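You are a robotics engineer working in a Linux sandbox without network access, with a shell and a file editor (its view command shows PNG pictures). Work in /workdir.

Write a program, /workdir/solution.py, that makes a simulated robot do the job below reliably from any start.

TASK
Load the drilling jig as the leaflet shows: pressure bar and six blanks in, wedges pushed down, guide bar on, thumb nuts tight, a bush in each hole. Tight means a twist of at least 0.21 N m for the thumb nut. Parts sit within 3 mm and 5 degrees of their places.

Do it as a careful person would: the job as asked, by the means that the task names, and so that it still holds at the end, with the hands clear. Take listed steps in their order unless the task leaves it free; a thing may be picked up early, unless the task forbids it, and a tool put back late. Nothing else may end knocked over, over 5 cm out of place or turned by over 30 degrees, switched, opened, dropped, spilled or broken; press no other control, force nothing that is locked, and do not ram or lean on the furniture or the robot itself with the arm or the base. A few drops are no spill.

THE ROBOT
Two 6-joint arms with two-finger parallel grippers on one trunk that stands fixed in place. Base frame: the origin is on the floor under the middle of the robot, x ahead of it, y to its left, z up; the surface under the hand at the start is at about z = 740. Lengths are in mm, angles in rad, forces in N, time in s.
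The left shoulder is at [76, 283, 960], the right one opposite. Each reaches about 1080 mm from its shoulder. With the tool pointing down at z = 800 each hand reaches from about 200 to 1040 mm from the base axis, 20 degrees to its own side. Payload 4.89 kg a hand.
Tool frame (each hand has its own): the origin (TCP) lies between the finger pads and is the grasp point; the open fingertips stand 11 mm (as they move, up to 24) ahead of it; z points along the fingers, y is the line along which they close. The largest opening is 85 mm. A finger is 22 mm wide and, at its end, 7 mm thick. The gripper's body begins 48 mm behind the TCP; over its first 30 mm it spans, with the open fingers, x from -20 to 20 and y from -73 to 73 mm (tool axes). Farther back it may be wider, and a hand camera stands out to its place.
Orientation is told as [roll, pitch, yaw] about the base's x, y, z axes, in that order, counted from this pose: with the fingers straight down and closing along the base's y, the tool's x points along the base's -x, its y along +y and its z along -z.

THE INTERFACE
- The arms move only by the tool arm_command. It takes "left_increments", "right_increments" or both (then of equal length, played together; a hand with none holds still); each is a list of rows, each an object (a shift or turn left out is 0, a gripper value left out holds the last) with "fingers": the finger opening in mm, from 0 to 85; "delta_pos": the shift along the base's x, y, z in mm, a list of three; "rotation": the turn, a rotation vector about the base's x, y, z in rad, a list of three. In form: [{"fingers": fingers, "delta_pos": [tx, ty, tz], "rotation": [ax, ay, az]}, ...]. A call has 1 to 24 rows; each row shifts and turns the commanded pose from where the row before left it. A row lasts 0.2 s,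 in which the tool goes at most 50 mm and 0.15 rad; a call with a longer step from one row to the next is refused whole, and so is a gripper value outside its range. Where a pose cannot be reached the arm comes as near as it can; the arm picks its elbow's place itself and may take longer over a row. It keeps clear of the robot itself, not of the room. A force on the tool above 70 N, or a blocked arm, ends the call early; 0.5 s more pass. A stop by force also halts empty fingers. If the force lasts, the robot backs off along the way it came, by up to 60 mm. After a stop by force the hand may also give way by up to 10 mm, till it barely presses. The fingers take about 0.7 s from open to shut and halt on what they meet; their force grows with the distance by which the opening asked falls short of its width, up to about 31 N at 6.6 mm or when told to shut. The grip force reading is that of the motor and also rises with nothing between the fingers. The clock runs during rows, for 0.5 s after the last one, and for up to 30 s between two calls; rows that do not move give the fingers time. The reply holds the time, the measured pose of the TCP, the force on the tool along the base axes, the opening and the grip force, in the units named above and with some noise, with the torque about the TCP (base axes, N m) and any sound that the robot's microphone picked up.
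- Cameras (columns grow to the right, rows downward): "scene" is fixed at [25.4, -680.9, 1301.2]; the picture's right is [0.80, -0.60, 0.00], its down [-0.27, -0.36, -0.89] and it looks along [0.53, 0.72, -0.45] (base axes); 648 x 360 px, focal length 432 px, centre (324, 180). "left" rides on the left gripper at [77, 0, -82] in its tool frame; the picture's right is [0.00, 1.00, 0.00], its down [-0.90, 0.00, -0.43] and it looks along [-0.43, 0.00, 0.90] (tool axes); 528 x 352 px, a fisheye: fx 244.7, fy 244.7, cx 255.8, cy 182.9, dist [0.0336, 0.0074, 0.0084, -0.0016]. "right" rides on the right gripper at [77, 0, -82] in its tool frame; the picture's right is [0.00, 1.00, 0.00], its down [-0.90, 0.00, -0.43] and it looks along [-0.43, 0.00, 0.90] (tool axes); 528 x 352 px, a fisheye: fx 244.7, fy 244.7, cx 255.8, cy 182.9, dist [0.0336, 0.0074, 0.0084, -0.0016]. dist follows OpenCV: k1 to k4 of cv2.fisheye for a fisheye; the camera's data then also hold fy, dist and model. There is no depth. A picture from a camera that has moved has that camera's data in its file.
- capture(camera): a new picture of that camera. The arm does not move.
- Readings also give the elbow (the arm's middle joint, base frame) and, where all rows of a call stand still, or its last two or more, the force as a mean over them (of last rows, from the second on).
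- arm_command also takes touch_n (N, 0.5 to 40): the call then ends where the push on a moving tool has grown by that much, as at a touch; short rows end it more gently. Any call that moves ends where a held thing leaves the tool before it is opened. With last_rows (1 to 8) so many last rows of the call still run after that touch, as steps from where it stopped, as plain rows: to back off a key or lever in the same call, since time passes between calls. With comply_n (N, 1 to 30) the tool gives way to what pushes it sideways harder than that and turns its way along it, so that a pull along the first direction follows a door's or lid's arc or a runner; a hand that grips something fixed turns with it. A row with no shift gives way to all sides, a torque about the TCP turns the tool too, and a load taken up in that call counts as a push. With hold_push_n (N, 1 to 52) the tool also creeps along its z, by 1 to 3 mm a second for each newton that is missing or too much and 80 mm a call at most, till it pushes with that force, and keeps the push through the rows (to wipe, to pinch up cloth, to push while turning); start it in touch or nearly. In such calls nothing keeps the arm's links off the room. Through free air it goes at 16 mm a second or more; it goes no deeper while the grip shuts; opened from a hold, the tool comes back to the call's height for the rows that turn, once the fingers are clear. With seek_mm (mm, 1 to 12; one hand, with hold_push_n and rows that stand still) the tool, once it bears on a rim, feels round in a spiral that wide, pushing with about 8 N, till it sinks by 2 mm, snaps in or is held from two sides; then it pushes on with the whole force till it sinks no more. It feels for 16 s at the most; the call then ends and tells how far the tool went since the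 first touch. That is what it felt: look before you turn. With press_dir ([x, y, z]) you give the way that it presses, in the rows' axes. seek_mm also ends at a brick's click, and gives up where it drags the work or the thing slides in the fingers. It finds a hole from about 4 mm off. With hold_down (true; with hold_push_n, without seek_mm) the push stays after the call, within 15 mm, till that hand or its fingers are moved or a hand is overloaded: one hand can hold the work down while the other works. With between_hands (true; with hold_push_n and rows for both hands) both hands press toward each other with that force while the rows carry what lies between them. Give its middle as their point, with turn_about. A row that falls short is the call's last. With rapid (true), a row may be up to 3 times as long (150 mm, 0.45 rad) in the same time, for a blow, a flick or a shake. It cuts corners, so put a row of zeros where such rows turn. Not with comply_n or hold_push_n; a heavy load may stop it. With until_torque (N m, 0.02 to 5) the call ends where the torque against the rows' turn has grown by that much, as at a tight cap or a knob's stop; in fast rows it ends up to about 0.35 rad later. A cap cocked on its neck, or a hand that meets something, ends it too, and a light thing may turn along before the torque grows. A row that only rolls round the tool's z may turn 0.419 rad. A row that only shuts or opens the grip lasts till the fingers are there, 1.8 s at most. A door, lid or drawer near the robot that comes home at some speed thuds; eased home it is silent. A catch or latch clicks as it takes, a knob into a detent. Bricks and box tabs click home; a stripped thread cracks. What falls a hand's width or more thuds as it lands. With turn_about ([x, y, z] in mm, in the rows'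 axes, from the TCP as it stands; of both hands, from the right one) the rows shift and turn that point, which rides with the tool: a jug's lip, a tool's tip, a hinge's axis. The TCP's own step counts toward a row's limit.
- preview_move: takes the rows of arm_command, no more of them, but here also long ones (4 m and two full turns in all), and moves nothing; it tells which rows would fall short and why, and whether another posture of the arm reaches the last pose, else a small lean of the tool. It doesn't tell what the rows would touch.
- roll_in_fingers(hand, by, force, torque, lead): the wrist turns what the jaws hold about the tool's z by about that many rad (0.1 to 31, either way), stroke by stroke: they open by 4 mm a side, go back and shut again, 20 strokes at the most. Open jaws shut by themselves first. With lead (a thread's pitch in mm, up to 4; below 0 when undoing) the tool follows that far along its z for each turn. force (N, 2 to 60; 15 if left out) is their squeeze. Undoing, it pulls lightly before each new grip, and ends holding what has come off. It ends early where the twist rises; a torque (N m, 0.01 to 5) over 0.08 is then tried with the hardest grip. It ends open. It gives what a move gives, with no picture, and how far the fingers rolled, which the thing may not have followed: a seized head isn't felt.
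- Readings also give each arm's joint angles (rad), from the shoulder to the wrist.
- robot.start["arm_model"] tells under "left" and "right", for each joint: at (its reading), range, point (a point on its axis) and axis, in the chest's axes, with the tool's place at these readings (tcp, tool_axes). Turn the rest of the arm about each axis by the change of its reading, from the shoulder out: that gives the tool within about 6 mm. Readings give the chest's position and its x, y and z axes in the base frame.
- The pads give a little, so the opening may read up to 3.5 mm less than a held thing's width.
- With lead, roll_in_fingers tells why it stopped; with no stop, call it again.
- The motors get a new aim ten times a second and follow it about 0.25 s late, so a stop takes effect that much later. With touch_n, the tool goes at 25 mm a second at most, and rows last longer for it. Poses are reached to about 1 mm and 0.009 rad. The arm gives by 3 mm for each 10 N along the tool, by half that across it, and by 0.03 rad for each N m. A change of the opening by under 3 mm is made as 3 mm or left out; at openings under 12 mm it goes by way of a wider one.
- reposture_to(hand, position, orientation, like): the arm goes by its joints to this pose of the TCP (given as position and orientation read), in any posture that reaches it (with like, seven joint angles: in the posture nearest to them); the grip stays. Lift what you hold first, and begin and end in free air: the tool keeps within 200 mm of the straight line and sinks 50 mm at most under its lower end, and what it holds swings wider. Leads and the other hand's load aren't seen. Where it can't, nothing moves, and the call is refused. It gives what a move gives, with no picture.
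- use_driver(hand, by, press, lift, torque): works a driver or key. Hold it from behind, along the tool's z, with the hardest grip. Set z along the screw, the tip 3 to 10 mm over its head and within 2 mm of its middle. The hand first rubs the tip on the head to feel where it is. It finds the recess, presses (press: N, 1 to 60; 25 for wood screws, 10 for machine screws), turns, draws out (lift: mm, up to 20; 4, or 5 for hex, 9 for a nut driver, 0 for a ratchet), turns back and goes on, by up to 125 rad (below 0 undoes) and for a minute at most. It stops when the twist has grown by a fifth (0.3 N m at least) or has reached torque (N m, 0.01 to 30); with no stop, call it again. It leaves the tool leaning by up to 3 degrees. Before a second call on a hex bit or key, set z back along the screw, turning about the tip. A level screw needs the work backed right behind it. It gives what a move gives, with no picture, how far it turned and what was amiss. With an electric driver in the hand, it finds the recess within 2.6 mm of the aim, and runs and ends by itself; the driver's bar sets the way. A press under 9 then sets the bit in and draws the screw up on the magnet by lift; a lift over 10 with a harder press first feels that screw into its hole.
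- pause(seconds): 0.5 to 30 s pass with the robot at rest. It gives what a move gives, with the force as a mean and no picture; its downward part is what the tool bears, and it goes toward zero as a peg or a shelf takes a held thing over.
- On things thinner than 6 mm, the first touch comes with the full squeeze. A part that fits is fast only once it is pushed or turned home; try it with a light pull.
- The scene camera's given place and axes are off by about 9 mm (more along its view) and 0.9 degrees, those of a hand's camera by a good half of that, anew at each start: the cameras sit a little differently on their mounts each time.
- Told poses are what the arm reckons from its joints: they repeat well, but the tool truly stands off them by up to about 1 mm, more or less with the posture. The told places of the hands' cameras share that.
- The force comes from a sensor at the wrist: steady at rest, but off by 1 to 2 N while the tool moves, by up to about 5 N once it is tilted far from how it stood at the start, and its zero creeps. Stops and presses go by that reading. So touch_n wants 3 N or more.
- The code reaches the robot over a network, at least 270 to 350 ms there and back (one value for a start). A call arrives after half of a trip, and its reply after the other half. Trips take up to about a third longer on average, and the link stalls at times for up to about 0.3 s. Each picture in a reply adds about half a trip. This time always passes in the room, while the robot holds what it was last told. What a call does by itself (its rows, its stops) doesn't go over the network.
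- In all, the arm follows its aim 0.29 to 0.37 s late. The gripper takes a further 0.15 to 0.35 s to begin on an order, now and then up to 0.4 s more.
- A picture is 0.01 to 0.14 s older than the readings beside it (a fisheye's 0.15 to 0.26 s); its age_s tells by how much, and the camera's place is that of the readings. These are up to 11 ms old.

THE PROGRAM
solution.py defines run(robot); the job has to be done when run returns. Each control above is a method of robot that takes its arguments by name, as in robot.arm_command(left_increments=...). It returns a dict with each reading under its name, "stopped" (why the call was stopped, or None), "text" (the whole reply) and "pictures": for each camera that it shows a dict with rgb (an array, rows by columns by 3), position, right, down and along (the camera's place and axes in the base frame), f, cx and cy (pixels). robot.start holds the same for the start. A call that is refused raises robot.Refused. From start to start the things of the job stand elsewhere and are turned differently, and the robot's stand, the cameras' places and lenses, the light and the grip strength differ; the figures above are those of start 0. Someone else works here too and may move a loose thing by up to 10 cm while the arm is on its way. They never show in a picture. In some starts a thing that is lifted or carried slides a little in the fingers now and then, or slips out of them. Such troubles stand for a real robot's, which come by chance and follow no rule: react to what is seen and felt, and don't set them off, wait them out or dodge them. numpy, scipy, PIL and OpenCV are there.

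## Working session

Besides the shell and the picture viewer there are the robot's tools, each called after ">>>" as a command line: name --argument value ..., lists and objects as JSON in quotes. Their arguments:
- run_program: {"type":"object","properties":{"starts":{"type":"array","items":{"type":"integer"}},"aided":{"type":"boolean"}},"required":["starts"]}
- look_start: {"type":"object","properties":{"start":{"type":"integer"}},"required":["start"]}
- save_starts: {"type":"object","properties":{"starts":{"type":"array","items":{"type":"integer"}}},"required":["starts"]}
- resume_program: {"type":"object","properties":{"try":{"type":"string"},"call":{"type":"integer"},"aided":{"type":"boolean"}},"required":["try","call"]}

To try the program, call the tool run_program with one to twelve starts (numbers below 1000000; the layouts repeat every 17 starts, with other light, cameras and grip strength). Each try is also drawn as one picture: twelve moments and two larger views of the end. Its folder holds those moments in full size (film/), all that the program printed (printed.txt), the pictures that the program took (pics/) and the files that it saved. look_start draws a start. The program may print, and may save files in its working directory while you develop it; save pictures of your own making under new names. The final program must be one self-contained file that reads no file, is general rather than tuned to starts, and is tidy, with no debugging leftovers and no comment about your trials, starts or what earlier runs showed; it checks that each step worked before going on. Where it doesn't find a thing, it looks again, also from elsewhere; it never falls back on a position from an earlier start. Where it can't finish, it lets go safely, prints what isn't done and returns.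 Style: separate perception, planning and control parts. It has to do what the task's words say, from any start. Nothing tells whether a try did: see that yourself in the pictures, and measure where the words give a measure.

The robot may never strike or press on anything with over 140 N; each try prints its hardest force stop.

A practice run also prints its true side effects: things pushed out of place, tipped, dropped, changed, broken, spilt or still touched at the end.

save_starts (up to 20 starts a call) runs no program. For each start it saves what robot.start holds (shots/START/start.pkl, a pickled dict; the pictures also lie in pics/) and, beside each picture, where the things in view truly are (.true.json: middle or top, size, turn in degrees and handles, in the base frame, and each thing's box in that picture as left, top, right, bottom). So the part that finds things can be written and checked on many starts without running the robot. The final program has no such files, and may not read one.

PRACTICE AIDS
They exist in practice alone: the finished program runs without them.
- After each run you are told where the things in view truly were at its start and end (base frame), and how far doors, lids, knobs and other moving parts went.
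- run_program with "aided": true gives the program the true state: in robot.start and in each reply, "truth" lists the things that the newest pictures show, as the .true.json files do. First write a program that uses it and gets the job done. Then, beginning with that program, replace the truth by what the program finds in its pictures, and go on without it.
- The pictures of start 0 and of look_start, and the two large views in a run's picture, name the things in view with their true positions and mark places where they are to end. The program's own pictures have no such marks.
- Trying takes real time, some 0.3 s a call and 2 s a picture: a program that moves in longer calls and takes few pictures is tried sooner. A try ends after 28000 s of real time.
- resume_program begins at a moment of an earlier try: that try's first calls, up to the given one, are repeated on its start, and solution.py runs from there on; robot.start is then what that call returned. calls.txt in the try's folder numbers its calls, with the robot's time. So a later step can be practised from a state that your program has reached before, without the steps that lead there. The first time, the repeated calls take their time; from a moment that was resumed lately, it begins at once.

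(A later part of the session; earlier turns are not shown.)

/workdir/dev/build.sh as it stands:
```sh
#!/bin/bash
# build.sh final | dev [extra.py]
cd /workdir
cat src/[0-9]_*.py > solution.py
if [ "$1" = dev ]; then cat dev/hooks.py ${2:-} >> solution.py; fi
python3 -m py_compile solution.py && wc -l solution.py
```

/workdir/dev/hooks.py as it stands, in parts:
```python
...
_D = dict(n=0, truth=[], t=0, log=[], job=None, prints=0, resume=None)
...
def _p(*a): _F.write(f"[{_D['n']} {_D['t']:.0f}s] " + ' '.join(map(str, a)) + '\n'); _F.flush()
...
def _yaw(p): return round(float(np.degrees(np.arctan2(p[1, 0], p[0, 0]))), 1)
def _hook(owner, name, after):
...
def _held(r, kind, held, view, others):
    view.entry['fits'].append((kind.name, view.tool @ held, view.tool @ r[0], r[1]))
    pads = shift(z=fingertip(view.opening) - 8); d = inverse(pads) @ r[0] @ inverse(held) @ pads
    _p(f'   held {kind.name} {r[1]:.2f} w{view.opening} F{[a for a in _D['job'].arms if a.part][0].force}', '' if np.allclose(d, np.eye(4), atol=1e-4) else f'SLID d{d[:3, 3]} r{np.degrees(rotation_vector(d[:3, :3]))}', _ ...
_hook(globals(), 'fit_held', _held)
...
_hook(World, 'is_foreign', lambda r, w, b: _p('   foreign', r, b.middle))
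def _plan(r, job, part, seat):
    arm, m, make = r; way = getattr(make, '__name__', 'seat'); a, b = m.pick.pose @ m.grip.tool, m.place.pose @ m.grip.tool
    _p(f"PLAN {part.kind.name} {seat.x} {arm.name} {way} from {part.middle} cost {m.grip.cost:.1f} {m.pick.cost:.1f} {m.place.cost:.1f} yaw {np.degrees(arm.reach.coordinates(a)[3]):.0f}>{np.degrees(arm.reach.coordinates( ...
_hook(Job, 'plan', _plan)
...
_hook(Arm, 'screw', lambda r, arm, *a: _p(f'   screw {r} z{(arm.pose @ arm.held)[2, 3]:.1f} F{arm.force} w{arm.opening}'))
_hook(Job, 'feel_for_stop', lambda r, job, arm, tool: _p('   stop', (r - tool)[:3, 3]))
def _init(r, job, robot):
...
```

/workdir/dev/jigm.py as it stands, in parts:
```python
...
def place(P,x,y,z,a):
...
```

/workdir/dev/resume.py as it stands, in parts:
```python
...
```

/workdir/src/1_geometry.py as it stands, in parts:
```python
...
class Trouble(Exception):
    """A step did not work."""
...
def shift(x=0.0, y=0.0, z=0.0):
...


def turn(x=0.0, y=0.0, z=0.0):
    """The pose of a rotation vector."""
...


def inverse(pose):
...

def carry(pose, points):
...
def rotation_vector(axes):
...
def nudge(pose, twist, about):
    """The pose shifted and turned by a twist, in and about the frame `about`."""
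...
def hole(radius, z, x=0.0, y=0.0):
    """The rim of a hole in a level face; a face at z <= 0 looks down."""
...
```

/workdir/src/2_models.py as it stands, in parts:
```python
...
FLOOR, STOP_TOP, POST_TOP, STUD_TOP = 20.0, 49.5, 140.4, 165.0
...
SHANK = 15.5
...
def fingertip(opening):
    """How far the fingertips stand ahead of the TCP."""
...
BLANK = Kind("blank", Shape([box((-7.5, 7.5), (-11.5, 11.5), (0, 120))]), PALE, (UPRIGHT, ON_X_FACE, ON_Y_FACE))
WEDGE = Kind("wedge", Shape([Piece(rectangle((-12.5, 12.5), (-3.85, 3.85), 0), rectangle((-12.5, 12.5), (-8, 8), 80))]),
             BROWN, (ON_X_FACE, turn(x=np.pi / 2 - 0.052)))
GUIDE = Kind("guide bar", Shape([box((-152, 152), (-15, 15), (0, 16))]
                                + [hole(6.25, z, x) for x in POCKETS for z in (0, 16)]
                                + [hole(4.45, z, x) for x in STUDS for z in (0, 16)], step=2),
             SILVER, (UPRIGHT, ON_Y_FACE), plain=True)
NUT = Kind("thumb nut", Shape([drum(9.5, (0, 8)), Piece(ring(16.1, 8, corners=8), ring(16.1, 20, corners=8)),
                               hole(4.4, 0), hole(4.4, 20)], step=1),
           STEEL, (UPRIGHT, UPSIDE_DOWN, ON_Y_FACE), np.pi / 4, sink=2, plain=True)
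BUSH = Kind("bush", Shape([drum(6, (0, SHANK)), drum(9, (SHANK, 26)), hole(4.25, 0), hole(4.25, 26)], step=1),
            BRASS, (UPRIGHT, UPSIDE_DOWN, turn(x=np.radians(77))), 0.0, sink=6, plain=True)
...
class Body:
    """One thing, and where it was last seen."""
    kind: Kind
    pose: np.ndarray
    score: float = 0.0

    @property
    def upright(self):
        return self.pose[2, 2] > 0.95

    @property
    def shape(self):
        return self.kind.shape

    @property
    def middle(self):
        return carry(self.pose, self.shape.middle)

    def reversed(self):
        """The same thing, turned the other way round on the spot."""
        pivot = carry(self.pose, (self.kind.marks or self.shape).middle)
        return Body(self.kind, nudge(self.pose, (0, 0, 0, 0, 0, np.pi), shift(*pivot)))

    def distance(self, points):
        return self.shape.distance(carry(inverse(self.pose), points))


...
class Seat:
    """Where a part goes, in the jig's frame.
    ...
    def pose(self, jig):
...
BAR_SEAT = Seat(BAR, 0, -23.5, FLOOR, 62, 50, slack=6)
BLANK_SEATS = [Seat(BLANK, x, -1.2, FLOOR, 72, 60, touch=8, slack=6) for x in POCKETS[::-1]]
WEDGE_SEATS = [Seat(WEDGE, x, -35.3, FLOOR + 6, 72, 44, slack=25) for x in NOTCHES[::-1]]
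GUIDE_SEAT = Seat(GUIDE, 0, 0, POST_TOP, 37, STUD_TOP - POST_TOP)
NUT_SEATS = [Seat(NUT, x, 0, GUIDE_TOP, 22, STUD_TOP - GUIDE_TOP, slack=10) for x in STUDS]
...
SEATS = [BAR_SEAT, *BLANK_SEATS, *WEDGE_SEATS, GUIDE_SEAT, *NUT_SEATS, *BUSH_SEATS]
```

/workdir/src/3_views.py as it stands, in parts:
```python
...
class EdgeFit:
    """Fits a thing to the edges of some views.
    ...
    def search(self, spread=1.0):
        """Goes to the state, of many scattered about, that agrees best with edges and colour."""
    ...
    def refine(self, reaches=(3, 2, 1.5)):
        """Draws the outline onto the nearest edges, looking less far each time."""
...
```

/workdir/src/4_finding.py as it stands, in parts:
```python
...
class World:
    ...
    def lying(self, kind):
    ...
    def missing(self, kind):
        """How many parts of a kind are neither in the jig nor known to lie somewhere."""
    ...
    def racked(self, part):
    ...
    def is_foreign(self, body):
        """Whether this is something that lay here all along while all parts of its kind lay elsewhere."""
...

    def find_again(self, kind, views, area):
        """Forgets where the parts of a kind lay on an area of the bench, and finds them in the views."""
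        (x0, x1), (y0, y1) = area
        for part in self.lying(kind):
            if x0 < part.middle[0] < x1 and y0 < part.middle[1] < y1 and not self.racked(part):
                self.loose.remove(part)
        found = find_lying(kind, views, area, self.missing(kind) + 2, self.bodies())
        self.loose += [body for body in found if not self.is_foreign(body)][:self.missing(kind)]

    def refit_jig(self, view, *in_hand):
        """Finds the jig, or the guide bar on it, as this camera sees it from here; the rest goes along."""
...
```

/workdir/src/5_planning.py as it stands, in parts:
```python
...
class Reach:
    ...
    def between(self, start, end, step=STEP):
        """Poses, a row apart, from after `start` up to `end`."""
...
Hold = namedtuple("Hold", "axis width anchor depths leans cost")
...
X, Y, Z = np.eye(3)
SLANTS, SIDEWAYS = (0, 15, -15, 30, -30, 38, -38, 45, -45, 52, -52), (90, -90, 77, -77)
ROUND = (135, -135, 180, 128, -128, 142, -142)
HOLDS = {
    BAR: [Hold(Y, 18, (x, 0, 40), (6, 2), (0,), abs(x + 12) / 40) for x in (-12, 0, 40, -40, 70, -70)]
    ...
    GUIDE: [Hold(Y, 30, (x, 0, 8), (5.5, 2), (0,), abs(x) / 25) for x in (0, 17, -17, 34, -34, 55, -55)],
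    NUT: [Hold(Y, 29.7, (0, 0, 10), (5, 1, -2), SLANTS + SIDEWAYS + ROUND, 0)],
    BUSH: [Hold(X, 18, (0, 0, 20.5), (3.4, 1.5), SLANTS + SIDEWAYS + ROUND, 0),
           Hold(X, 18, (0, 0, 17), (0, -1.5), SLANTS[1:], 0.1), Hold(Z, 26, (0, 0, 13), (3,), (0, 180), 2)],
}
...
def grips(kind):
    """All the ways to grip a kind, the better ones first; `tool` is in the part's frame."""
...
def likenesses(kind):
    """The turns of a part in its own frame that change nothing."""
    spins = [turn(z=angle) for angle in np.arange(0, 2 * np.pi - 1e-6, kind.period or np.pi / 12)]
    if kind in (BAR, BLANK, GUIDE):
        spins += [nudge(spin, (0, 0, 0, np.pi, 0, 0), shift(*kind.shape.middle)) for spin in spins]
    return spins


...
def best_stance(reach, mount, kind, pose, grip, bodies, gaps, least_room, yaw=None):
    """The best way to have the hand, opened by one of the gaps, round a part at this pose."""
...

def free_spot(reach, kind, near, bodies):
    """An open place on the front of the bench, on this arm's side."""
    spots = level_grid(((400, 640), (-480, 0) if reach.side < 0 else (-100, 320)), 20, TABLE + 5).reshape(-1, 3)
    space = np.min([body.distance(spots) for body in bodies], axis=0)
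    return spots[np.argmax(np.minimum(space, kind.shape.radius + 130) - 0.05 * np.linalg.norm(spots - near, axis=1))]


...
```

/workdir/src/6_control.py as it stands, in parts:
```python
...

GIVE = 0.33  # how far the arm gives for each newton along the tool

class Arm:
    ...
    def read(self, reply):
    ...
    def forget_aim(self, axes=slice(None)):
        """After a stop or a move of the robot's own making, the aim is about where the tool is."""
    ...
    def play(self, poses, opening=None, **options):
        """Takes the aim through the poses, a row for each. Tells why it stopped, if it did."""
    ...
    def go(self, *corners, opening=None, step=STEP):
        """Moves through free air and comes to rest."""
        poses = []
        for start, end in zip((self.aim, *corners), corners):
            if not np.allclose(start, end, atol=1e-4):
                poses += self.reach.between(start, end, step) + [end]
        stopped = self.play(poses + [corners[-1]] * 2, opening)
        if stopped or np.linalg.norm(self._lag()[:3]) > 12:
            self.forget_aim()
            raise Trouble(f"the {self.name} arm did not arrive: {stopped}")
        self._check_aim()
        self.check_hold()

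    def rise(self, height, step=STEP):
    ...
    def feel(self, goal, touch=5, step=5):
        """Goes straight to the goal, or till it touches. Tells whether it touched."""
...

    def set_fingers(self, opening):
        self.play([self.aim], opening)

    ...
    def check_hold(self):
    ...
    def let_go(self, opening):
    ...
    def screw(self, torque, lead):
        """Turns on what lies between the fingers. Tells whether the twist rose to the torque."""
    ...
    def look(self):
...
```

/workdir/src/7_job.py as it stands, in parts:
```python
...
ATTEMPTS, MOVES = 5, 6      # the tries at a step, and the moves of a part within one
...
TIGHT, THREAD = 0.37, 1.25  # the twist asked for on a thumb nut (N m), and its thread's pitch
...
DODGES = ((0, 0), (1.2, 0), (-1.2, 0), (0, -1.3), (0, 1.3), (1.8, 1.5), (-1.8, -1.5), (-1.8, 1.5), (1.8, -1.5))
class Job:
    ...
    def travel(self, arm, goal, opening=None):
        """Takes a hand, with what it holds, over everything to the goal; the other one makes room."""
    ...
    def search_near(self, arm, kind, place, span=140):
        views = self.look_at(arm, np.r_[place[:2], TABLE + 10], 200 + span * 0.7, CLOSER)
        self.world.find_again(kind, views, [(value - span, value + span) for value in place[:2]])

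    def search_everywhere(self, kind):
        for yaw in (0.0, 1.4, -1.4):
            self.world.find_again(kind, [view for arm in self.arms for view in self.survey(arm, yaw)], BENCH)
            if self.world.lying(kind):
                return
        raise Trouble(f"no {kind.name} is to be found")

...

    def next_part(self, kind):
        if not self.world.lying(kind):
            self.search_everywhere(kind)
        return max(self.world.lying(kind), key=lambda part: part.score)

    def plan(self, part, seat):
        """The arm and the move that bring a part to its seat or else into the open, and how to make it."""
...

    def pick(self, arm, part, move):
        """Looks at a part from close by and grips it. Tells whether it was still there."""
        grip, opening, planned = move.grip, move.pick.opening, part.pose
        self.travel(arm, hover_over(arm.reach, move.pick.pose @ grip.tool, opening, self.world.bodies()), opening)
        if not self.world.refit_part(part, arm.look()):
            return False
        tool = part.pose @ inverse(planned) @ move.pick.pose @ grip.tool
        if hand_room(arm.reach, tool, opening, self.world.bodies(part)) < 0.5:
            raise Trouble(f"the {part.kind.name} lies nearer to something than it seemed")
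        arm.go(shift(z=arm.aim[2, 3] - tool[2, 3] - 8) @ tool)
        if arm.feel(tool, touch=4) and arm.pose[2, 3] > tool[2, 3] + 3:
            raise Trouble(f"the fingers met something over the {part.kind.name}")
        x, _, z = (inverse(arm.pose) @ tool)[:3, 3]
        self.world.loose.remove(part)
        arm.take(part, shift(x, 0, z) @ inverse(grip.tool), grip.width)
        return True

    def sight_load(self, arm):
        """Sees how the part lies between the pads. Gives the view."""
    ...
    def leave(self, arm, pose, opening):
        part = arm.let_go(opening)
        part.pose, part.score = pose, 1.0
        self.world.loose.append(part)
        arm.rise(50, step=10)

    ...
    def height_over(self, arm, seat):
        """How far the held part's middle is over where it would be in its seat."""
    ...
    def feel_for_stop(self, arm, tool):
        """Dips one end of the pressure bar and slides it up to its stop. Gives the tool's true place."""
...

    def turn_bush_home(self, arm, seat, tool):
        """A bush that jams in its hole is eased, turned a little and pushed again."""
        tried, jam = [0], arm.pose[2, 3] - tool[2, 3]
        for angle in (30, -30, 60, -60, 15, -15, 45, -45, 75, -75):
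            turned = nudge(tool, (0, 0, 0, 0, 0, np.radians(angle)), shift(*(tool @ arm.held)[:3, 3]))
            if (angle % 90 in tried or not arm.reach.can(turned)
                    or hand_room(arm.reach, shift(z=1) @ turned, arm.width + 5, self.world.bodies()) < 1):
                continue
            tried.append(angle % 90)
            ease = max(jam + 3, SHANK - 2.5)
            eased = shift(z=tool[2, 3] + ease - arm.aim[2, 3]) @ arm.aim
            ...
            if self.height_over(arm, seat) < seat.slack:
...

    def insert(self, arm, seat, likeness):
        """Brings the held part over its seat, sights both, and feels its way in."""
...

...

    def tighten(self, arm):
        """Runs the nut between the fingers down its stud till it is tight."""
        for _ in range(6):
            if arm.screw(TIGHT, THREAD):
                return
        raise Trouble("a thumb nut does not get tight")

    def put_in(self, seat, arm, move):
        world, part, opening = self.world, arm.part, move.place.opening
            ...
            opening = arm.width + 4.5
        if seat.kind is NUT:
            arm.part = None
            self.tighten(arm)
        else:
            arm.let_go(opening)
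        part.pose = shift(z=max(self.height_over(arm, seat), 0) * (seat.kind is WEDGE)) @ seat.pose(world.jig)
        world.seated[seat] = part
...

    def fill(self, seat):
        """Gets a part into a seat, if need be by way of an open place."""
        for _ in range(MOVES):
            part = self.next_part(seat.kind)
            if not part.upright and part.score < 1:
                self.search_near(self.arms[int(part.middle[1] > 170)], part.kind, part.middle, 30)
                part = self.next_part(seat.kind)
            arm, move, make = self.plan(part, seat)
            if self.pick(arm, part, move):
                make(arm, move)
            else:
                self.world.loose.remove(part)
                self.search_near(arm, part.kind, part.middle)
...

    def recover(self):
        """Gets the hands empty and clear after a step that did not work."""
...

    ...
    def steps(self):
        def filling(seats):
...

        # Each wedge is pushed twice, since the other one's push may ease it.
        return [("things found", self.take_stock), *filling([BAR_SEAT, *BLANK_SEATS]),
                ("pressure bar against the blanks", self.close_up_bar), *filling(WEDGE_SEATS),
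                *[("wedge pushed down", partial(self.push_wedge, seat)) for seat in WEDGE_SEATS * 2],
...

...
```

```bash
cd /workdir; python3 - <<'E'
def sub(f,a,b):
    s=open(f).read(); assert s.count(a)==1,(f,a,s.count(a))
    open(f,'w').write(s.replace(a,b))
P='src/5_planning.py'
sub(P,'''SLANTS, SIDEWAYS = (0, 15, -15, 30, -30, 38, -38, 45, -45, 52, -52), (90, -90, 77, -77)
ROUND = (135, -135, 180, 128, -128, 142, -142)
''','''SLANTS = (0, *(side * lean for lean in (8, 15, 21, 26, 31, 38, 45, 52) for side in (1, -1)))
SIDEWAYS, ROUND = (90, -90, 77, -77), (135, -135, 180, 128, -128, 142, -142)
''')
sub(P,'''    NUT: [Hold(Y, 29.7, (0, 0, 10), (5, 1, -2), SLANTS + SIDEWAYS + ROUND, 0)],
''','''    NUT: [Hold(Y, 29.7, (0, 0, 10), (5, 1, -2), SLANTS + SIDEWAYS + ROUND, 0)]
         + [Hold(carry(turn(z=yaw), Y), 31.5, (0, 0, 10), (1, -2), SLANTS, 2) for yaw in (0.26, -0.26)],
''')
sub(P,"kind.period or np.pi / 12)]","kind.period or np.pi / 18)]")
sub(P,'''def free_spot(''','''def hemmed_in(reaches, mount, part, world):
    """Whether no hand will get at a part from above, once the parts that come before it are in the jig."""
    before = list(itertools.takewhile(lambda seat: seat.kind is not part.kind, SEATS))
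    bodies = [body for body in world.bodies(part) if all(seat.kind is not body.kind for seat in before)]
    bodies += [Body(seat.kind, seat.pose(world.jig)) for seat in before]
    return all(best_stance(reach, mount, part.kind, part.pose, grip, bodies, (10,), 3).pose is None
               for grip in grips(part.kind) if grip.lean == 0 for reach in reaches)


def free_spot(''')
C='src/6_control.py'
sub(C,'''    def set_fingers(''','''    def seek(self, width):
        """Feels round on a rim for its hole. Tells whether what the hand holds sank into that."""
        stopped = self.play([self.aim] * 3, hold_push_n=8, seek_mm=width)
        self.forget_aim()
        self.check_hold()
        return "sank" in (stopped or "")

    def circle(self, radius):
        """Moves once round the aim, and then gives way to what holds the tool from the side."""
        angles = np.arange(18 if radius else 0) * np.pi / 8
        self.play([shift(radius * np.cos(a), radius * np.sin(a)) @ self.aim for a in angles] + [self.aim] * 3)
        self.forget_aim([0, 1, 5])
        self.play([self.aim] * 3)

    def set_fingers(''')
sub(C,'''        self.forget_aim()
        return "twist" in''','''        self.forget_aim()
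        if self.opening < self.width - 4:
            raise Trouble(f"the {self.name} hand has nothing to turn")
        return "twist" in''')
J='src/7_job.py'
sub(J,'''    def turn_bush_home(''','''    def feel_for_studs(self, arm):
        """Lowers the guide bar over the studs' tips, and moves it round while it bears on one of them."""
        force, torque, across = arm.force, arm.torque, self.world.jig.pose[:3, 1]
        arm.play(arm.reach.between(arm.aim, shift(z=-10) @ arm.aim, 2))
        for radius in (0, 2.2, 3.5):
            arm.circle(radius)
            if abs((arm.torque - torque) @ across) < 0.14 and arm.force[2] - force[2] < 4:
                return True
        return False

    def turn_bush_home(''')
s=open(J).read()
a=s.index("    def insert(self"); b=s.index("    def put_in(self")
s=s[:a]+'''    def lower(self, arm, seat, tool):
        """Feels the held part's way down to where the tool would have it seated. Tells whether it is in."""
        if seat is BAR_SEAT:
            tool = self.feel_for_stop(arm, tool)
        else:
            arm.go(shift(z=seat.mouth + 5) @ tool, step=12)
        if seat is GUIDE_SEAT:
            if not self.feel_for_studs(arm):
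                return False
            tool = shift(z=tool[2, 3] - arm.aim[2, 3]) @ arm.aim
        arm.feel(shift(z=-3) @ tool, touch=seat.touch, step=2)
        if seat.kind is NUT and not arm.seek(5):
            return False
        if seat.kind is BUSH and seat.slack < self.height_over(arm, seat) < SHANK - 2:
            self.turn_bush_home(arm, seat, tool)
        return self.height_over(arm, seat) < seat.slack

    def insert(self, arm, seat, likeness):
        """Brings the held part over its seat, sights both, and tries it there and round about."""
        def tool_at(dodge=(0, 0)):
            return seat.pose(self.world.jig) @ shift(*dodge) @ likeness @ inverse(arm.held)

        self.travel(arm, shift(z=seat.entry) @ tool_at())
        for dodge in DODGES:
            self.world.refit_jig(self.sight_load(arm), arm.part)
            if self.lower(arm, seat, tool_at(dodge)):
                return
            arm.rise(seat.entry - self.height_over(arm, seat), step=8)
        raise Trouble(f"the {seat.kind.name} does not go in")

'''+s[b:]
s=s.replace('''        if seat.kind is NUT:
            arm.part = None
            self.tighten(arm)
        else:
            arm.let_go(opening)
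''','''        if seat.kind is NUT:
            self.tighten(arm)
        else:
            arm.let_go(opening)
''')
s=s.replace('''    def put_in(self''','''    def tighten(self, arm):
        """Runs the nut between the fingers down its stud till it is tight, which leaves the hand open."""
        if not any(arm.screw(TIGHT, THREAD) for _ in range(6)):
            raise Trouble("a thumb nut does not get tight")
        arm.part = None

    def put_in(self''')
a=s.index("    def next_part(self"); b=s.index("    def pick(self")
s=s[:a]+'''    def plan(self, parts, ways):
        """The first of the parts that one of the ways can move, with the arm, the move and its maker."""
        for part in sorted(parts, key=lambda part: -part.score):
            arms = self.arms[::-1] if self.world.racked(part) or part.middle[1] > 170 else self.arms
            for (planner, make), arm in itertools.product(ways, arms):
                move = planner(arm.reach, arm.camera.mount, part, self.world.bodies(part))
                if move:
                    return part, arm, move, make
        raise Trouble(f"there is no room to grip the {parts[0].kind.name}")

    def move_one(self, parts, *ways):
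        """Moves one of the parts in one of the ways, or else into the open; looks for it if it is gone."""
        part, arm, move, make = self.plan(parts, (*ways, (plan_setting_down, self.put_aside), (plan_drag, self.drag)))
        if not (part.upright or part.checked):
            self.search_near(arm, part.kind, part.middle, 30)
        elif self.pick(arm, part, move):
            make(arm, move)
        else:
            self.world.loose.remove(part)
            self.search_near(arm, part.kind, part.middle)

    def clear_round_jig(self):
        """Brings into the open what the loaded jig would leave no room to grip."""
        reaches = [arm.reach for arm in self.arms]
        for kind in (GUIDE, NUT, BUSH):
            if self.world.missing(kind):
                self.search_everywhere(kind)
            for _ in range(2 * MOVES):
                parts = [part for part in self.world.lying(kind)
                         if hemmed_in(reaches, self.right.camera.mount, part, self.world)]
                if not parts:
                    break
                self.move_one(parts)

'''+s[b:]
a=s.index("    def fill(self, seat):"); b=s.index("    def recover(self):")
s=s[:a]+'''    def fill(self, seat):
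        """Gets a part into a seat, if need be by way of an open place."""
        for _ in range(MOVES):
            if not self.world.lying(seat.kind):
                self.search_everywhere(seat.kind)
            to_seat = partial(plan_move, goals=[seat.pose(self.world.jig)], most_lean=seat.kind in (BLANK, WEDGE))
            self.move_one(self.world.lying(seat.kind), (to_seat, partial(self.put_in, seat)))
            if seat in self.world.seated:
                return
        raise Trouble(f"the {seat.kind.name} is not to be brought to the jig")

'''+s[b:]
s=s.replace('''            if self.world.lying(kind):
                return
        raise Trouble(f"no {kind.name} is to be found")''','''            if not self.world.missing(kind):
                return
        if not self.world.lying(kind):
            raise Trouble(f"no {kind.name} is to be found")''')
s=s.replace('''        self.world.find_again(kind, views, [(value - span, value + span) for value in place[:2]])
''','''        self.world.find_again(kind, views, [(value - span, value + span) for value in place[:2]], checked=True)
''')
s=s.replace("part.pose, part.score = pose, 1.0","part.pose, part.score, part.checked = pose, 1.0, True")
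s=s.replace('''        return [("things found", self.take_stock), *filling([BAR_SEAT, *BLANK_SEATS]),
''','''        return [("things found", self.take_stock), ("room made", self.clear_round_jig),
                *filling([BAR_SEAT, *BLANK_SEATS]),
''')
open(J,'w').write(s)
sub('src/2_models.py','''    """One thing, and where it was last seen."""
    kind: Kind
    pose: np.ndarray
    score: float = 0.0
''','''    """One thing: where it was last seen, how surely, and whether that was from close by."""
    kind: Kind
    pose: np.ndarray
    score: float = 0.0
    checked: bool = False
''')
sub('src/2_models.py',"GUIDE_SEAT = Seat(GUIDE, 0, 0, POST_TOP, 37, STUD_TOP - POST_TOP)","GUIDE_SEAT = Seat(GUIDE, 0, 0, POST_TOP, 37, STUD_TOP - POST_TOP, touch=8)")
F='src/4_finding.py'
sub(F,"def find_again(self, kind, views, area):","def find_again(self, kind, views, area, checked=False):")
sub(F,"self.loose += [body for body in found if not self.is_foreign(body)][:self.missing(kind)]",
 "self.loose += [replace(body, checked=checked) for body in found if not self.is_foreign(body)][:self.missing(kind)]")
H='dev/hooks.py'
sub(H,'''def _plan(r, job, part, seat):
    arm, m, make = r;''','''def _plan(r, job, parts, ways):
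    part, arm, m, make = r;''')
sub(H,"{part.kind.name} {seat.x} {arm.name}","{part.kind.name} {make.args[0].x if way == 'seat' else ''} {arm.name}")
sub(H,"_hook(Job, 'feel_for_stop'","""_hook(Arm, 'seek', lambda r, arm, *a: _p(f'   seek {r} {(arm.pose @ arm.held)[:3, 3]} F{arm.force}'))
_hook(Arm, 'circle', lambda r, arm, radius: _p(f'   circle {radius} {(arm.pose @ arm.held)[:3, 3]} {_yaw(arm.pose)} F{arm.force} T{arm.torque * 100}'))
_hook(Job, 'feel_for_stop'""")
sub(H,"F{[a for a in _D['job'].arms if a.part][0].force}","F{[a for a in _D['job'].arms if a.part][0].force} T{[a for a in _D['job'].arms if a.part][0].torque * 100}")
E
cat > dev/ex30.py <<'E'
def _exp(self):
    arm, w, seat = self.right, self.world, GUIDE_SEAT
    like = max(likenesses(GUIDE), key=lambda l: np.trace((inverse(seat.pose(w.jig) @ l) @ arm.pose @ arm.held)[:3, :3]))
    _D['prints'] = -99
    w.refit_jig(self.sight_load(arm), arm.part)
    for dx, ya, yb in [(0,0,0),(0,-1,-1),(0,1,1),(0,-1,2),(0,2,-1),(0,-3,-3),(2,-1,-1),(-3,-1,-1),(2,1,1),(-2,-3,1)]:
        tool = seat.pose(w.jig) @ shift(dx, (ya + yb) / 2) @ turn(z=(yb - ya) / 270) @ like @ inverse(arm.held)
        _p('---', dx, ya, yb)
        ok = self.lower(arm, seat, tool)
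        _p(ok, self.height_over(arm, seat))
        arm.rise(seat.entry - self.height_over(arm, seat), step=4)
        self.sight_load(arm)
Job.steps = lambda self: [('exp', partial(_exp, self))]
Job.recover = lambda self: None
Job.withdraw = lambda self: None
ATTEMPTS = 1
E
python3 dev/resume.py 025_start39 219 dev/ex30.py
```

```text
1795 solution.py
```

>>> resume_program --try "runs/025_start39" --call 219 --aided true

```text
start 39: the program ran to its end; ended at 597 s after 7 calls; force stops 0; side effects: dj bar is still touched; picture: runs/029_start39/film.png
truly, at the start (base frame, mm): pressure bar middle [409.0, -104.0, 765.0], turned 174.0 degrees; guide bar middle [672.0, -249.0, 748.0], turned 2.0 degrees; slat blank middle [625.0, 289.0, 806.0], turned -117.0 degrees; slat blank middle [668.0, 267.0, 806.0], turned -117.0 degrees; slat blank middle [710.0, 245.0, 806.0], turned -117.0 degrees; slat blank middle [753.0, 223.0, 806.0], turned -117.0 degrees; slat blank middle [685.0, 195.0, 806.0], turned -117.0 degrees; slat blank middle [727.0, 173.0, 806.0], turned -117.0 degrees; clamping wedge middle [599.0, 239.0, 786.0], turned -117.0 degrees; clamping wedge middle [642.0, 217.0, 786.0], turned -117.0 degrees; drill bush middle [807.0, -91.0, 753.0], turned 173.0 degrees; drill bush middle [671.0, -413.0, 753.0], turned -92.0 degrees; drill bush middle [459.0, -234.0, 753.0], turned 174.0 degrees; drill bush middle [567.0, -125.0, 753.0], turned 55.0 degrees; drill bush middle [758.0, -182.0, 753.0], turned 86.0 degrees; drill bush middle [786.0, 65.0, 753.0], turned -56.0 degrees
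truly, at the end (base frame, mm): pressure bar middle [667.0, -31.0, 785.0], turned -90.0 degrees; guide bar middle [687.0, -30.0, 907.0], turned 89.0 degrees; slat blank middle [688.0, 21.0, 820.0], turned -90.0 degrees; slat blank middle [688.0, 55.0, 820.0], turned -90.0 degrees; slat blank middle [688.0, -13.0, 820.0], turned -90.0 degrees; slat blank middle [688.0, -115.0, 820.0], turned -90.0 degrees; slat blank middle [688.0, -47.0, 820.0], turned -90.0 degrees; slat blank middle [688.0, -81.0, 820.0], turned -90.0 degrees; clamping wedge middle [653.0, -81.0, 806.0], turned -90.0 degrees; clamping wedge middle [653.0, 20.0, 806.0], turned -90.0 degrees; drill bush middle [807.0, -91.0, 753.0], turned 173.0 degrees; drill bush middle [671.0, -413.0, 753.0], turned -92.0 degrees; drill bush middle [459.0, -234.0, 753.0], turned 174.0 degrees; drill bush middle [567.0, -125.0, 753.0], turned 55.0 degrees; drill bush middle [758.0, -182.0, 753.0], turned 86.0 degrees; drill bush middle [786.0, 65.0, 753.0], turned -56.0 degrees
226 trouble: the right arm did not arrive: None
226 not done: exp
226 end; cpu 0 seated 9
```

```bash
cd /workdir; cut -c1-170 $(ls -d runs/*start39 | tail -1)/log.txt | cut -d']' -f2-
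```

```text
    held guide bar 0.86 w29.9 F[ 0.5 -0.1 -3.7] T[-12.   7.   1.]  err[-0.4  0.5 -0.8] tilt0
    jig 0.35 [688.6 -30.6 740.1] -90.1
 --- 0 0 0
    circle 0 [688.7 -29.7 900. ] -90.1 F[-1.   2.6 -2.3] T[-10.  -2.  14.]
    feel True rest[-0.1 -0.3  2.8] rot[ 0.2 -0.  -0. ] F[-0.2  0.5 -1.5] w29.9
 True -0.05302333286181238
 PRINT trouble: the right arm did not arrive: None
 PRINT not done: exp
 PRINT end; cpu 0 seated 9
```

```bash
cd /workdir; python3 - <<'E'
s=open('dev/ex30.py').read()
s=s.replace("        ok = self.lower(arm, seat, tool)\n","        arm.go(shift(z=seat.mouth + 5) @ tool, step=12); _p('   T0', arm.torque*100)\n        ok = self.feel_for_studs(arm)\n")
s=s.replace("[(0,0,0),(0,-1,-1),","[")
open('dev/ex30.py','w').write(s)
E
python3 dev/resume.py 025_start39 219 dev/ex30.py
```

```text
1796 solution.py
```

>>> resume_program --try "runs/025_start39" --call 219 --aided true

```text
start 39: the program ran to its end; ended at 623 s after 18 calls; force stops 0; side effects: dj bar is still touched; picture: runs/030_start39/film.png
truly, at the start (base frame, mm): pressure bar middle [409.0, -104.0, 765.0], turned 174.0 degrees; guide bar middle [672.0, -249.0, 748.0], turned 2.0 degrees; slat blank middle [625.0, 289.0, 806.0], turned -117.0 degrees; slat blank middle [668.0, 267.0, 806.0], turned -117.0 degrees; slat blank middle [710.0, 245.0, 806.0], turned -117.0 degrees; slat blank middle [753.0, 223.0, 806.0], turned -117.0 degrees; slat blank middle [685.0, 195.0, 806.0], turned -117.0 degrees; slat blank middle [727.0, 173.0, 806.0], turned -117.0 degrees; clamping wedge middle [599.0, 239.0, 786.0], turned -117.0 degrees; clamping wedge middle [642.0, 217.0, 786.0], turned -117.0 degrees; drill bush middle [807.0, -91.0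, 753.0], turned 173.0 degrees; drill bush middle [671.0, -413.0, 753.0], turned -92.0 degrees; drill bush middle [459.0, -234.0, 753.0], turned 174.0 degrees; drill bush middle [567.0, -125.0, 753.0], turned 55.0 degrees; drill bush middle [758.0, -182.0, 753.0], turned 86.0 degrees; drill bush middle [786.0, 65.0, 753.0], turned -56.0 degrees
truly, at the end (base frame, mm): pressure bar middle [667.0, -31.0, 785.0], turned -90.0 degrees; guide bar middle [689.0, -30.0, 907.0], turned 90.0 degrees; slat blank middle [688.0, 21.0, 820.0], turned -90.0 degrees; slat blank middle [688.0, 55.0, 820.0], turned -90.0 degrees; slat blank middle [688.0, -13.0, 820.0], turned -90.0 degrees; slat blank middle [688.0, -115.0, 820.0], turned -90.0 degrees; slat blank middle [688.0, -47.0, 820.0], turned -90.0 degrees; slat blank middle [688.0, -81.0, 820.0], turned -90.0 degrees; clamping wedge middle [653.0, -81.0, 806.0], turned -90.0 degrees; clamping wedge middle [653.0, 20.0, 806.0], turned -90.0 degrees; drill bush middle [807.0, -91.0, 753.0], turned 173.0 degrees; drill bush middle [671.0, -413.0, 753.0], turned -92.0 degrees; drill bush middle [459.0, -234.0, 753.0], turned 174.0 degrees; drill bush middle [567.0, -125.0, 753.0], turned 55.0 degrees; drill bush middle [758.0, -182.0, 753.0], turned 86.0 degrees; drill bush middle [786.0, 65.0, 753.0], turned -56.0 degrees
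237 trouble: the right arm did not arrive: None
237 not done: exp
237 end; cpu 1 seated 9
```

```bash
cd /workdir; cut -c1-170 $(ls -d runs/*start39 | tail -1)/log.txt | cut -d']' -f2-
```

```text
    held guide bar 0.86 w29.9 F[ 0.5 -0.1 -3.7] T[-12.   7.   1.]  err[-0.4  0.5 -0.8] tilt0
    jig 0.35 [688.6 -30.6 740.1] -90.1
 --- 0 1 1
    T0 [-13.   9.   2.]
    circle 0 [689.8 -30.6 906.4] -90.3 F[-2.  -1.2  9. ] T[-10.  13.   0.]
    circle 2.2 [689.5 -29.9 900.3] -90.3 F[ 0.4  2.7 -3.2] T[-3.  8. -1.]
 True 19.881372554425297
    held guide bar 0.86 w29.9 F[ 0.2  0.1 -4.2] T[-14.   4.  -1.] SLID d[ 0.  0. -0.] r[ 0. -2.  0.] err[-0.5  0.7 -0.3] tilt2
 --- 0 -1 2
    T0 [-12.   8.   0.]
    circle 0 [689.5 -30.9 906.6] -89.3 F[-2.2 -1.5  9.6] T[-7. 11.  0.]
    circle 2.2 [689.1 -29.  899.8] -89.5 F[ 0.7  5.9 -3.6] T[ 15.   0. -11.]
    circle 3.5 [689.4 -28.9 899.7] -89.6 F[ 1.4  3.9 -4.8] T[  4.   2. -17.]
 False 19.23128195681977
 PRINT trouble: the right arm did not arrive: None
 PRINT not done: exp
 PRINT end; cpu 1 seated 9
```

```bash
cd /workdir; cat > dev/ex30.py <<'E'
def _exp(self):
    arm, w, seat = self.right, self.world, GUIDE_SEAT
    like = max(likenesses(GUIDE), key=lambda l: np.trace((inverse(seat.pose(w.jig) @ l) @ arm.pose @ arm.held)[:3, :3]))
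    w.refit_jig(self.sight_load(arm), arm.part)
    def st(tag): _p(tag, (arm.pose @ arm.held)[:3, 3], np.degrees(rotation_vector(arm.pose[:3, :3] @ tool[:3, :3].T)), 'F', arm.force - f0, 'T', (arm.torque - t0) * 100)
    def relax():
        for _ in range(3):
            f, t = arm.force - f0, arm.torque - t0
            arm.play([nudge(arm.aim, (0.2 * f[0], 0.2 * f[1], 0, 0, 0, 0.03 * t[2]), shift(*arm.aim[:3, 3]))] * 3); st('   relax')
    for dx, ya, yb in [(0,-1,2),(2,1,1),(-2,-3,1),(0,-1,6),(0,5,-1)]:
        tool = seat.pose(w.jig) @ shift(dx, (ya + yb) / 2) @ turn(z=(yb - ya) / 270) @ like @ inverse(arm.held)
        _p('---', dx, ya, yb)
        arm.go(shift(z=seat.mouth + 5) @ tool, step=12); f0, t0 = arm.force, arm.torque
        arm.play(arm.reach.between(arm.aim, shift(z=-9) @ arm.aim, 2) + [shift(z=-9) @ arm.aim] * 3); st('down')
        for r in (2.4,):
            arm.play([shift(r * np.cos(a), r * np.sin(a)) @ arm.aim for a in np.arange(18) * np.pi / 8] + [arm.aim] * 3); st('circle')
        if dx: arm.play([arm.aim] * 6, comply_n=1); arm.forget_aim(); st('   comply')
        else: relax()
        arm.play(arm.reach.between(arm.aim, shift(z=18) @ arm.aim, 2)); arm.rise(1); st('up')
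        view = arm.look(); fit = EdgeFit(GUIDE, [view], lambda v, view: inverse(view.pose) @ view.tool @ nudge(arm.held, v, shift(z=fingertip(30) - 8)), (2, .5, 2, .004, .03, .004), w.bodies()).search().search(.3).refine()
        _p('pivot', fit.values * (1, 1, 1, 57, 57, 57)); arm.held = nudge(arm.held, fit.values * (0, 0, 0, 0, 1, 0), shift(z=fingertip(30) - 8))
Job.steps = lambda self: [('exp', partial(_exp, self))]
Job.recover = lambda self: None
Job.withdraw = lambda self: None
ATTEMPTS = 1
E
python3 dev/resume.py 025_start39 219 dev/ex30.py
```

```text
1804 solution.py
```

>>> resume_program --try "runs/025_start39" --call 219

```text
start 39: the program ran to its end; ended at 619 s after 16 calls; force stops 0; side effects: dj bar is still touched; picture: runs/031_start39/film.png
truly, at the start (base frame, mm): pressure bar middle [409.0, -104.0, 765.0], turned 174.0 degrees; guide bar middle [672.0, -249.0, 748.0], turned 2.0 degrees; slat blank middle [625.0, 289.0, 806.0], turned -117.0 degrees; slat blank middle [668.0, 267.0, 806.0], turned -117.0 degrees; slat blank middle [710.0, 245.0, 806.0], turned -117.0 degrees; slat blank middle [753.0, 223.0, 806.0], turned -117.0 degrees; slat blank middle [685.0, 195.0, 806.0], turned -117.0 degrees; slat blank middle [727.0, 173.0, 806.0], turned -117.0 degrees; clamping wedge middle [599.0, 239.0, 786.0], turned -117.0 degrees; clamping wedge middle [642.0, 217.0, 786.0], turned -117.0 degrees; drill bush middle [807.0, -91.0, 753.0], turned 173.0 degrees; drill bush middle [671.0, -413.0, 753.0], turned -92.0 degrees; drill bush middle [459.0, -234.0, 753.0], turned 174.0 degrees; drill bush middle [567.0, -125.0, 753.0], turned 55.0 degrees; drill bush middle [758.0, -182.0, 753.0], turned 86.0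 degrees; drill bush middle [786.0, 65.0, 753.0], turned -56.0 degrees
truly, at the end (base frame, mm): pressure bar middle [667.0, -31.0, 785.0], turned -90.0 degrees; guide bar middle [688.0, -29.0, 911.0], turned 90.0 degrees; slat blank middle [688.0, 21.0, 820.0], turned -90.0 degrees; slat blank middle [688.0, 55.0, 820.0], turned -90.0 degrees; slat blank middle [688.0, -13.0, 820.0], turned -90.0 degrees; slat blank middle [688.0, -115.0, 820.0], turned -90.0 degrees; slat blank middle [688.0, -47.0, 820.0], turned -90.0 degrees; slat blank middle [688.0, -81.0, 820.0], turned -90.0 degrees; clamping wedge middle [653.0, -81.0, 806.0], turned -90.0 degrees; clamping wedge middle [653.0, 20.0, 806.0], turned -90.0 degrees; drill bush middle [807.0, -91.0, 753.0], turned 173.0 degrees; drill bush middle [671.0, -413.0, 753.0], turned -92.0 degrees; drill bush middle [459.0, -234.0, 753.0], turned 174.0 degrees; drill bush middle [567.0, -125.0, 753.0], turned 55.0 degrees; drill bush middle [758.0, -182.0, 753.0], turned 86.0 degrees; drill bush middle [786.0, 65.0, 753.0], turned -56.0 degrees
235 trouble: the right arm did not arrive: None
235 not done: exp
235 end; cpu 1 seated 9
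```

```bash
cd /workdir; cut -c1-170 $(ls -d runs/*start39 | tail -1)/log.txt | cut -d']' -f2-
```

```text
    held guide bar 0.86 w29.9 F[ 0.5 -0.1 -3.7] T[-12.   7.   1.]  
    jig 0.35 [688.6 -30.6 740.1] -90.1
 --- 0 -1 2
 down [688.8 -30.7 906.3] [0.  0.1 0.2] F [-2.  -0.5 10.6] T [-6.  3. -1.]
 circle [689.3 -29.4 901.3] [ 0.2 -0.1 -0.1] F [ 0.1  2.5 -0.4] T [ 18.  -7. -10.]
    relax [689.3 -29.3 901.2] [ 0.1 -0.1 -0.1] F [-0.3  0.2 -0.1] T [10. -3. -1.]
    relax [689.3 -29.3 901.1] [ 0.1 -0.1 -0.1] F [-0.6  0.4  0.1] T [ 6. -7.  0.]
    relax [689.3 -29.3 901.1] [ 0.1 -0.1 -0.1] F [-0.5  0.2 -0.3] T [ 9. -7. -2.]
 up [688.4 -28.2 911.7] [ 0.   0.3 -0.3] F [  0.8   6.7 -16.5] T [  5.  -8. -20.]
 pivot [-1.1  0.  -0.4  0.   6.2  0.1]
 --- 2 1 1
 down [689.1 -30.3 904.6] [ 0.9 -0.   0.5] F [ 0.3 -2.5  3.4] T [34. 10.  7.]
 circle [689.3 -30.  902.8] [0.3 0.1 0.5] F [-0.8 -2.3  1.7] T [20.  4. 13.]
    comply [689.3 -30.  902.8] [0.3 0.1 0.5] F [-0.6 -2.3  1.2] T [20.  6. 14.]
 PRINT trouble: the right arm did not arrive: None
 PRINT not done: exp
 PRINT end; cpu 1 seated 9
```

```bash
cd /workdir; python3 - <<'E'
def sub(f,a,b):
    s=open(f).read(); assert s.count(a)==1,(f,a,s.count(a))
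    open(f,'w').write(s.replace(a,b))
C='src/6_control.py'
s=open(C).read(); a=s.index("    def circle("); b=s.index("    def set_fingers(")
s=s[:a]+'''    def circle(self, radius):
        """Moves once round the aim."""
        angles = np.arange(18 if radius else 0) * np.pi / 8
        self.play([shift(radius * np.cos(a), radius * np.sin(a)) @ self.aim for a in angles] + [self.aim] * 3)

    def give_way(self, force, torque):
        """Yields to what pushes the tool sideways or twists it, over and above this force and torque."""
        for _ in range(2):
            x, y, _ = SIDE_GIVE * (self.force - force)
            twist = (x, y, 0, 0, 0, TURN_GIVE * (self.torque - torque)[2])
            self.play([nudge(self.aim, twist, shift(*self.aim[:3, 3]))] * 3)

'''+s[b:]
s=s.replace("GIVE = 0.33  # how far the arm gives for each newton along the tool","# How far the arm gives: for each newton along the tool, for each one across it, and for each N m.\nGIVE, SIDE_GIVE, TURN_GIVE = 0.33, 0.2, 0.03")
open(C,'w').write(s)
J='src/7_job.py'
s=open(J).read(); a=s.index("    def feel_for_studs("); b=s.index("    def turn_bush_home(")
s=s[:a]+'''    def feel_for_studs(self, arm):
        """Lowers the guide bar over the studs' tips, and moves it round while it bears on one of them.

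        Tells whether it has caught on a stud; from then on it would jam if it were lifted.
        """
        force, torque, across = arm.force, arm.torque, self.world.jig.pose[:3, 1]
        arm.play(arm.reach.between(arm.aim, shift(z=-10) @ arm.aim, 2))
        for radius in (0, 2.4, 3.8):
            arm.circle(radius)
            arm.give_way(force, torque)
            if abs((arm.torque - torque) @ across) < 0.12 and arm.force[2] - force[2] < 2.5:
                break
        return arm.force[2] - force[2] < 6

'''+s[b:]
open(J,'w').write(s)
H='dev/hooks.py'
sub(H,"_hook(Arm, 'circle', lambda r, arm, radius: _p(f'   circle {radius} {(arm.pose @ arm.held)[:3, 3]} {_yaw(arm.pose)} F{arm.force} T{arm.torque * 100}'))",
"_hook(Arm, 'give_way', lambda r, arm, f, t: _p(f'   gave {(arm.pose @ arm.held)[:3, 3]} {_yaw(arm.pose)} F{arm.force - f} T{(arm.torque - t) * 100}'))")
E
dev/build.sh dev
```

```text
1786 solution.py
```

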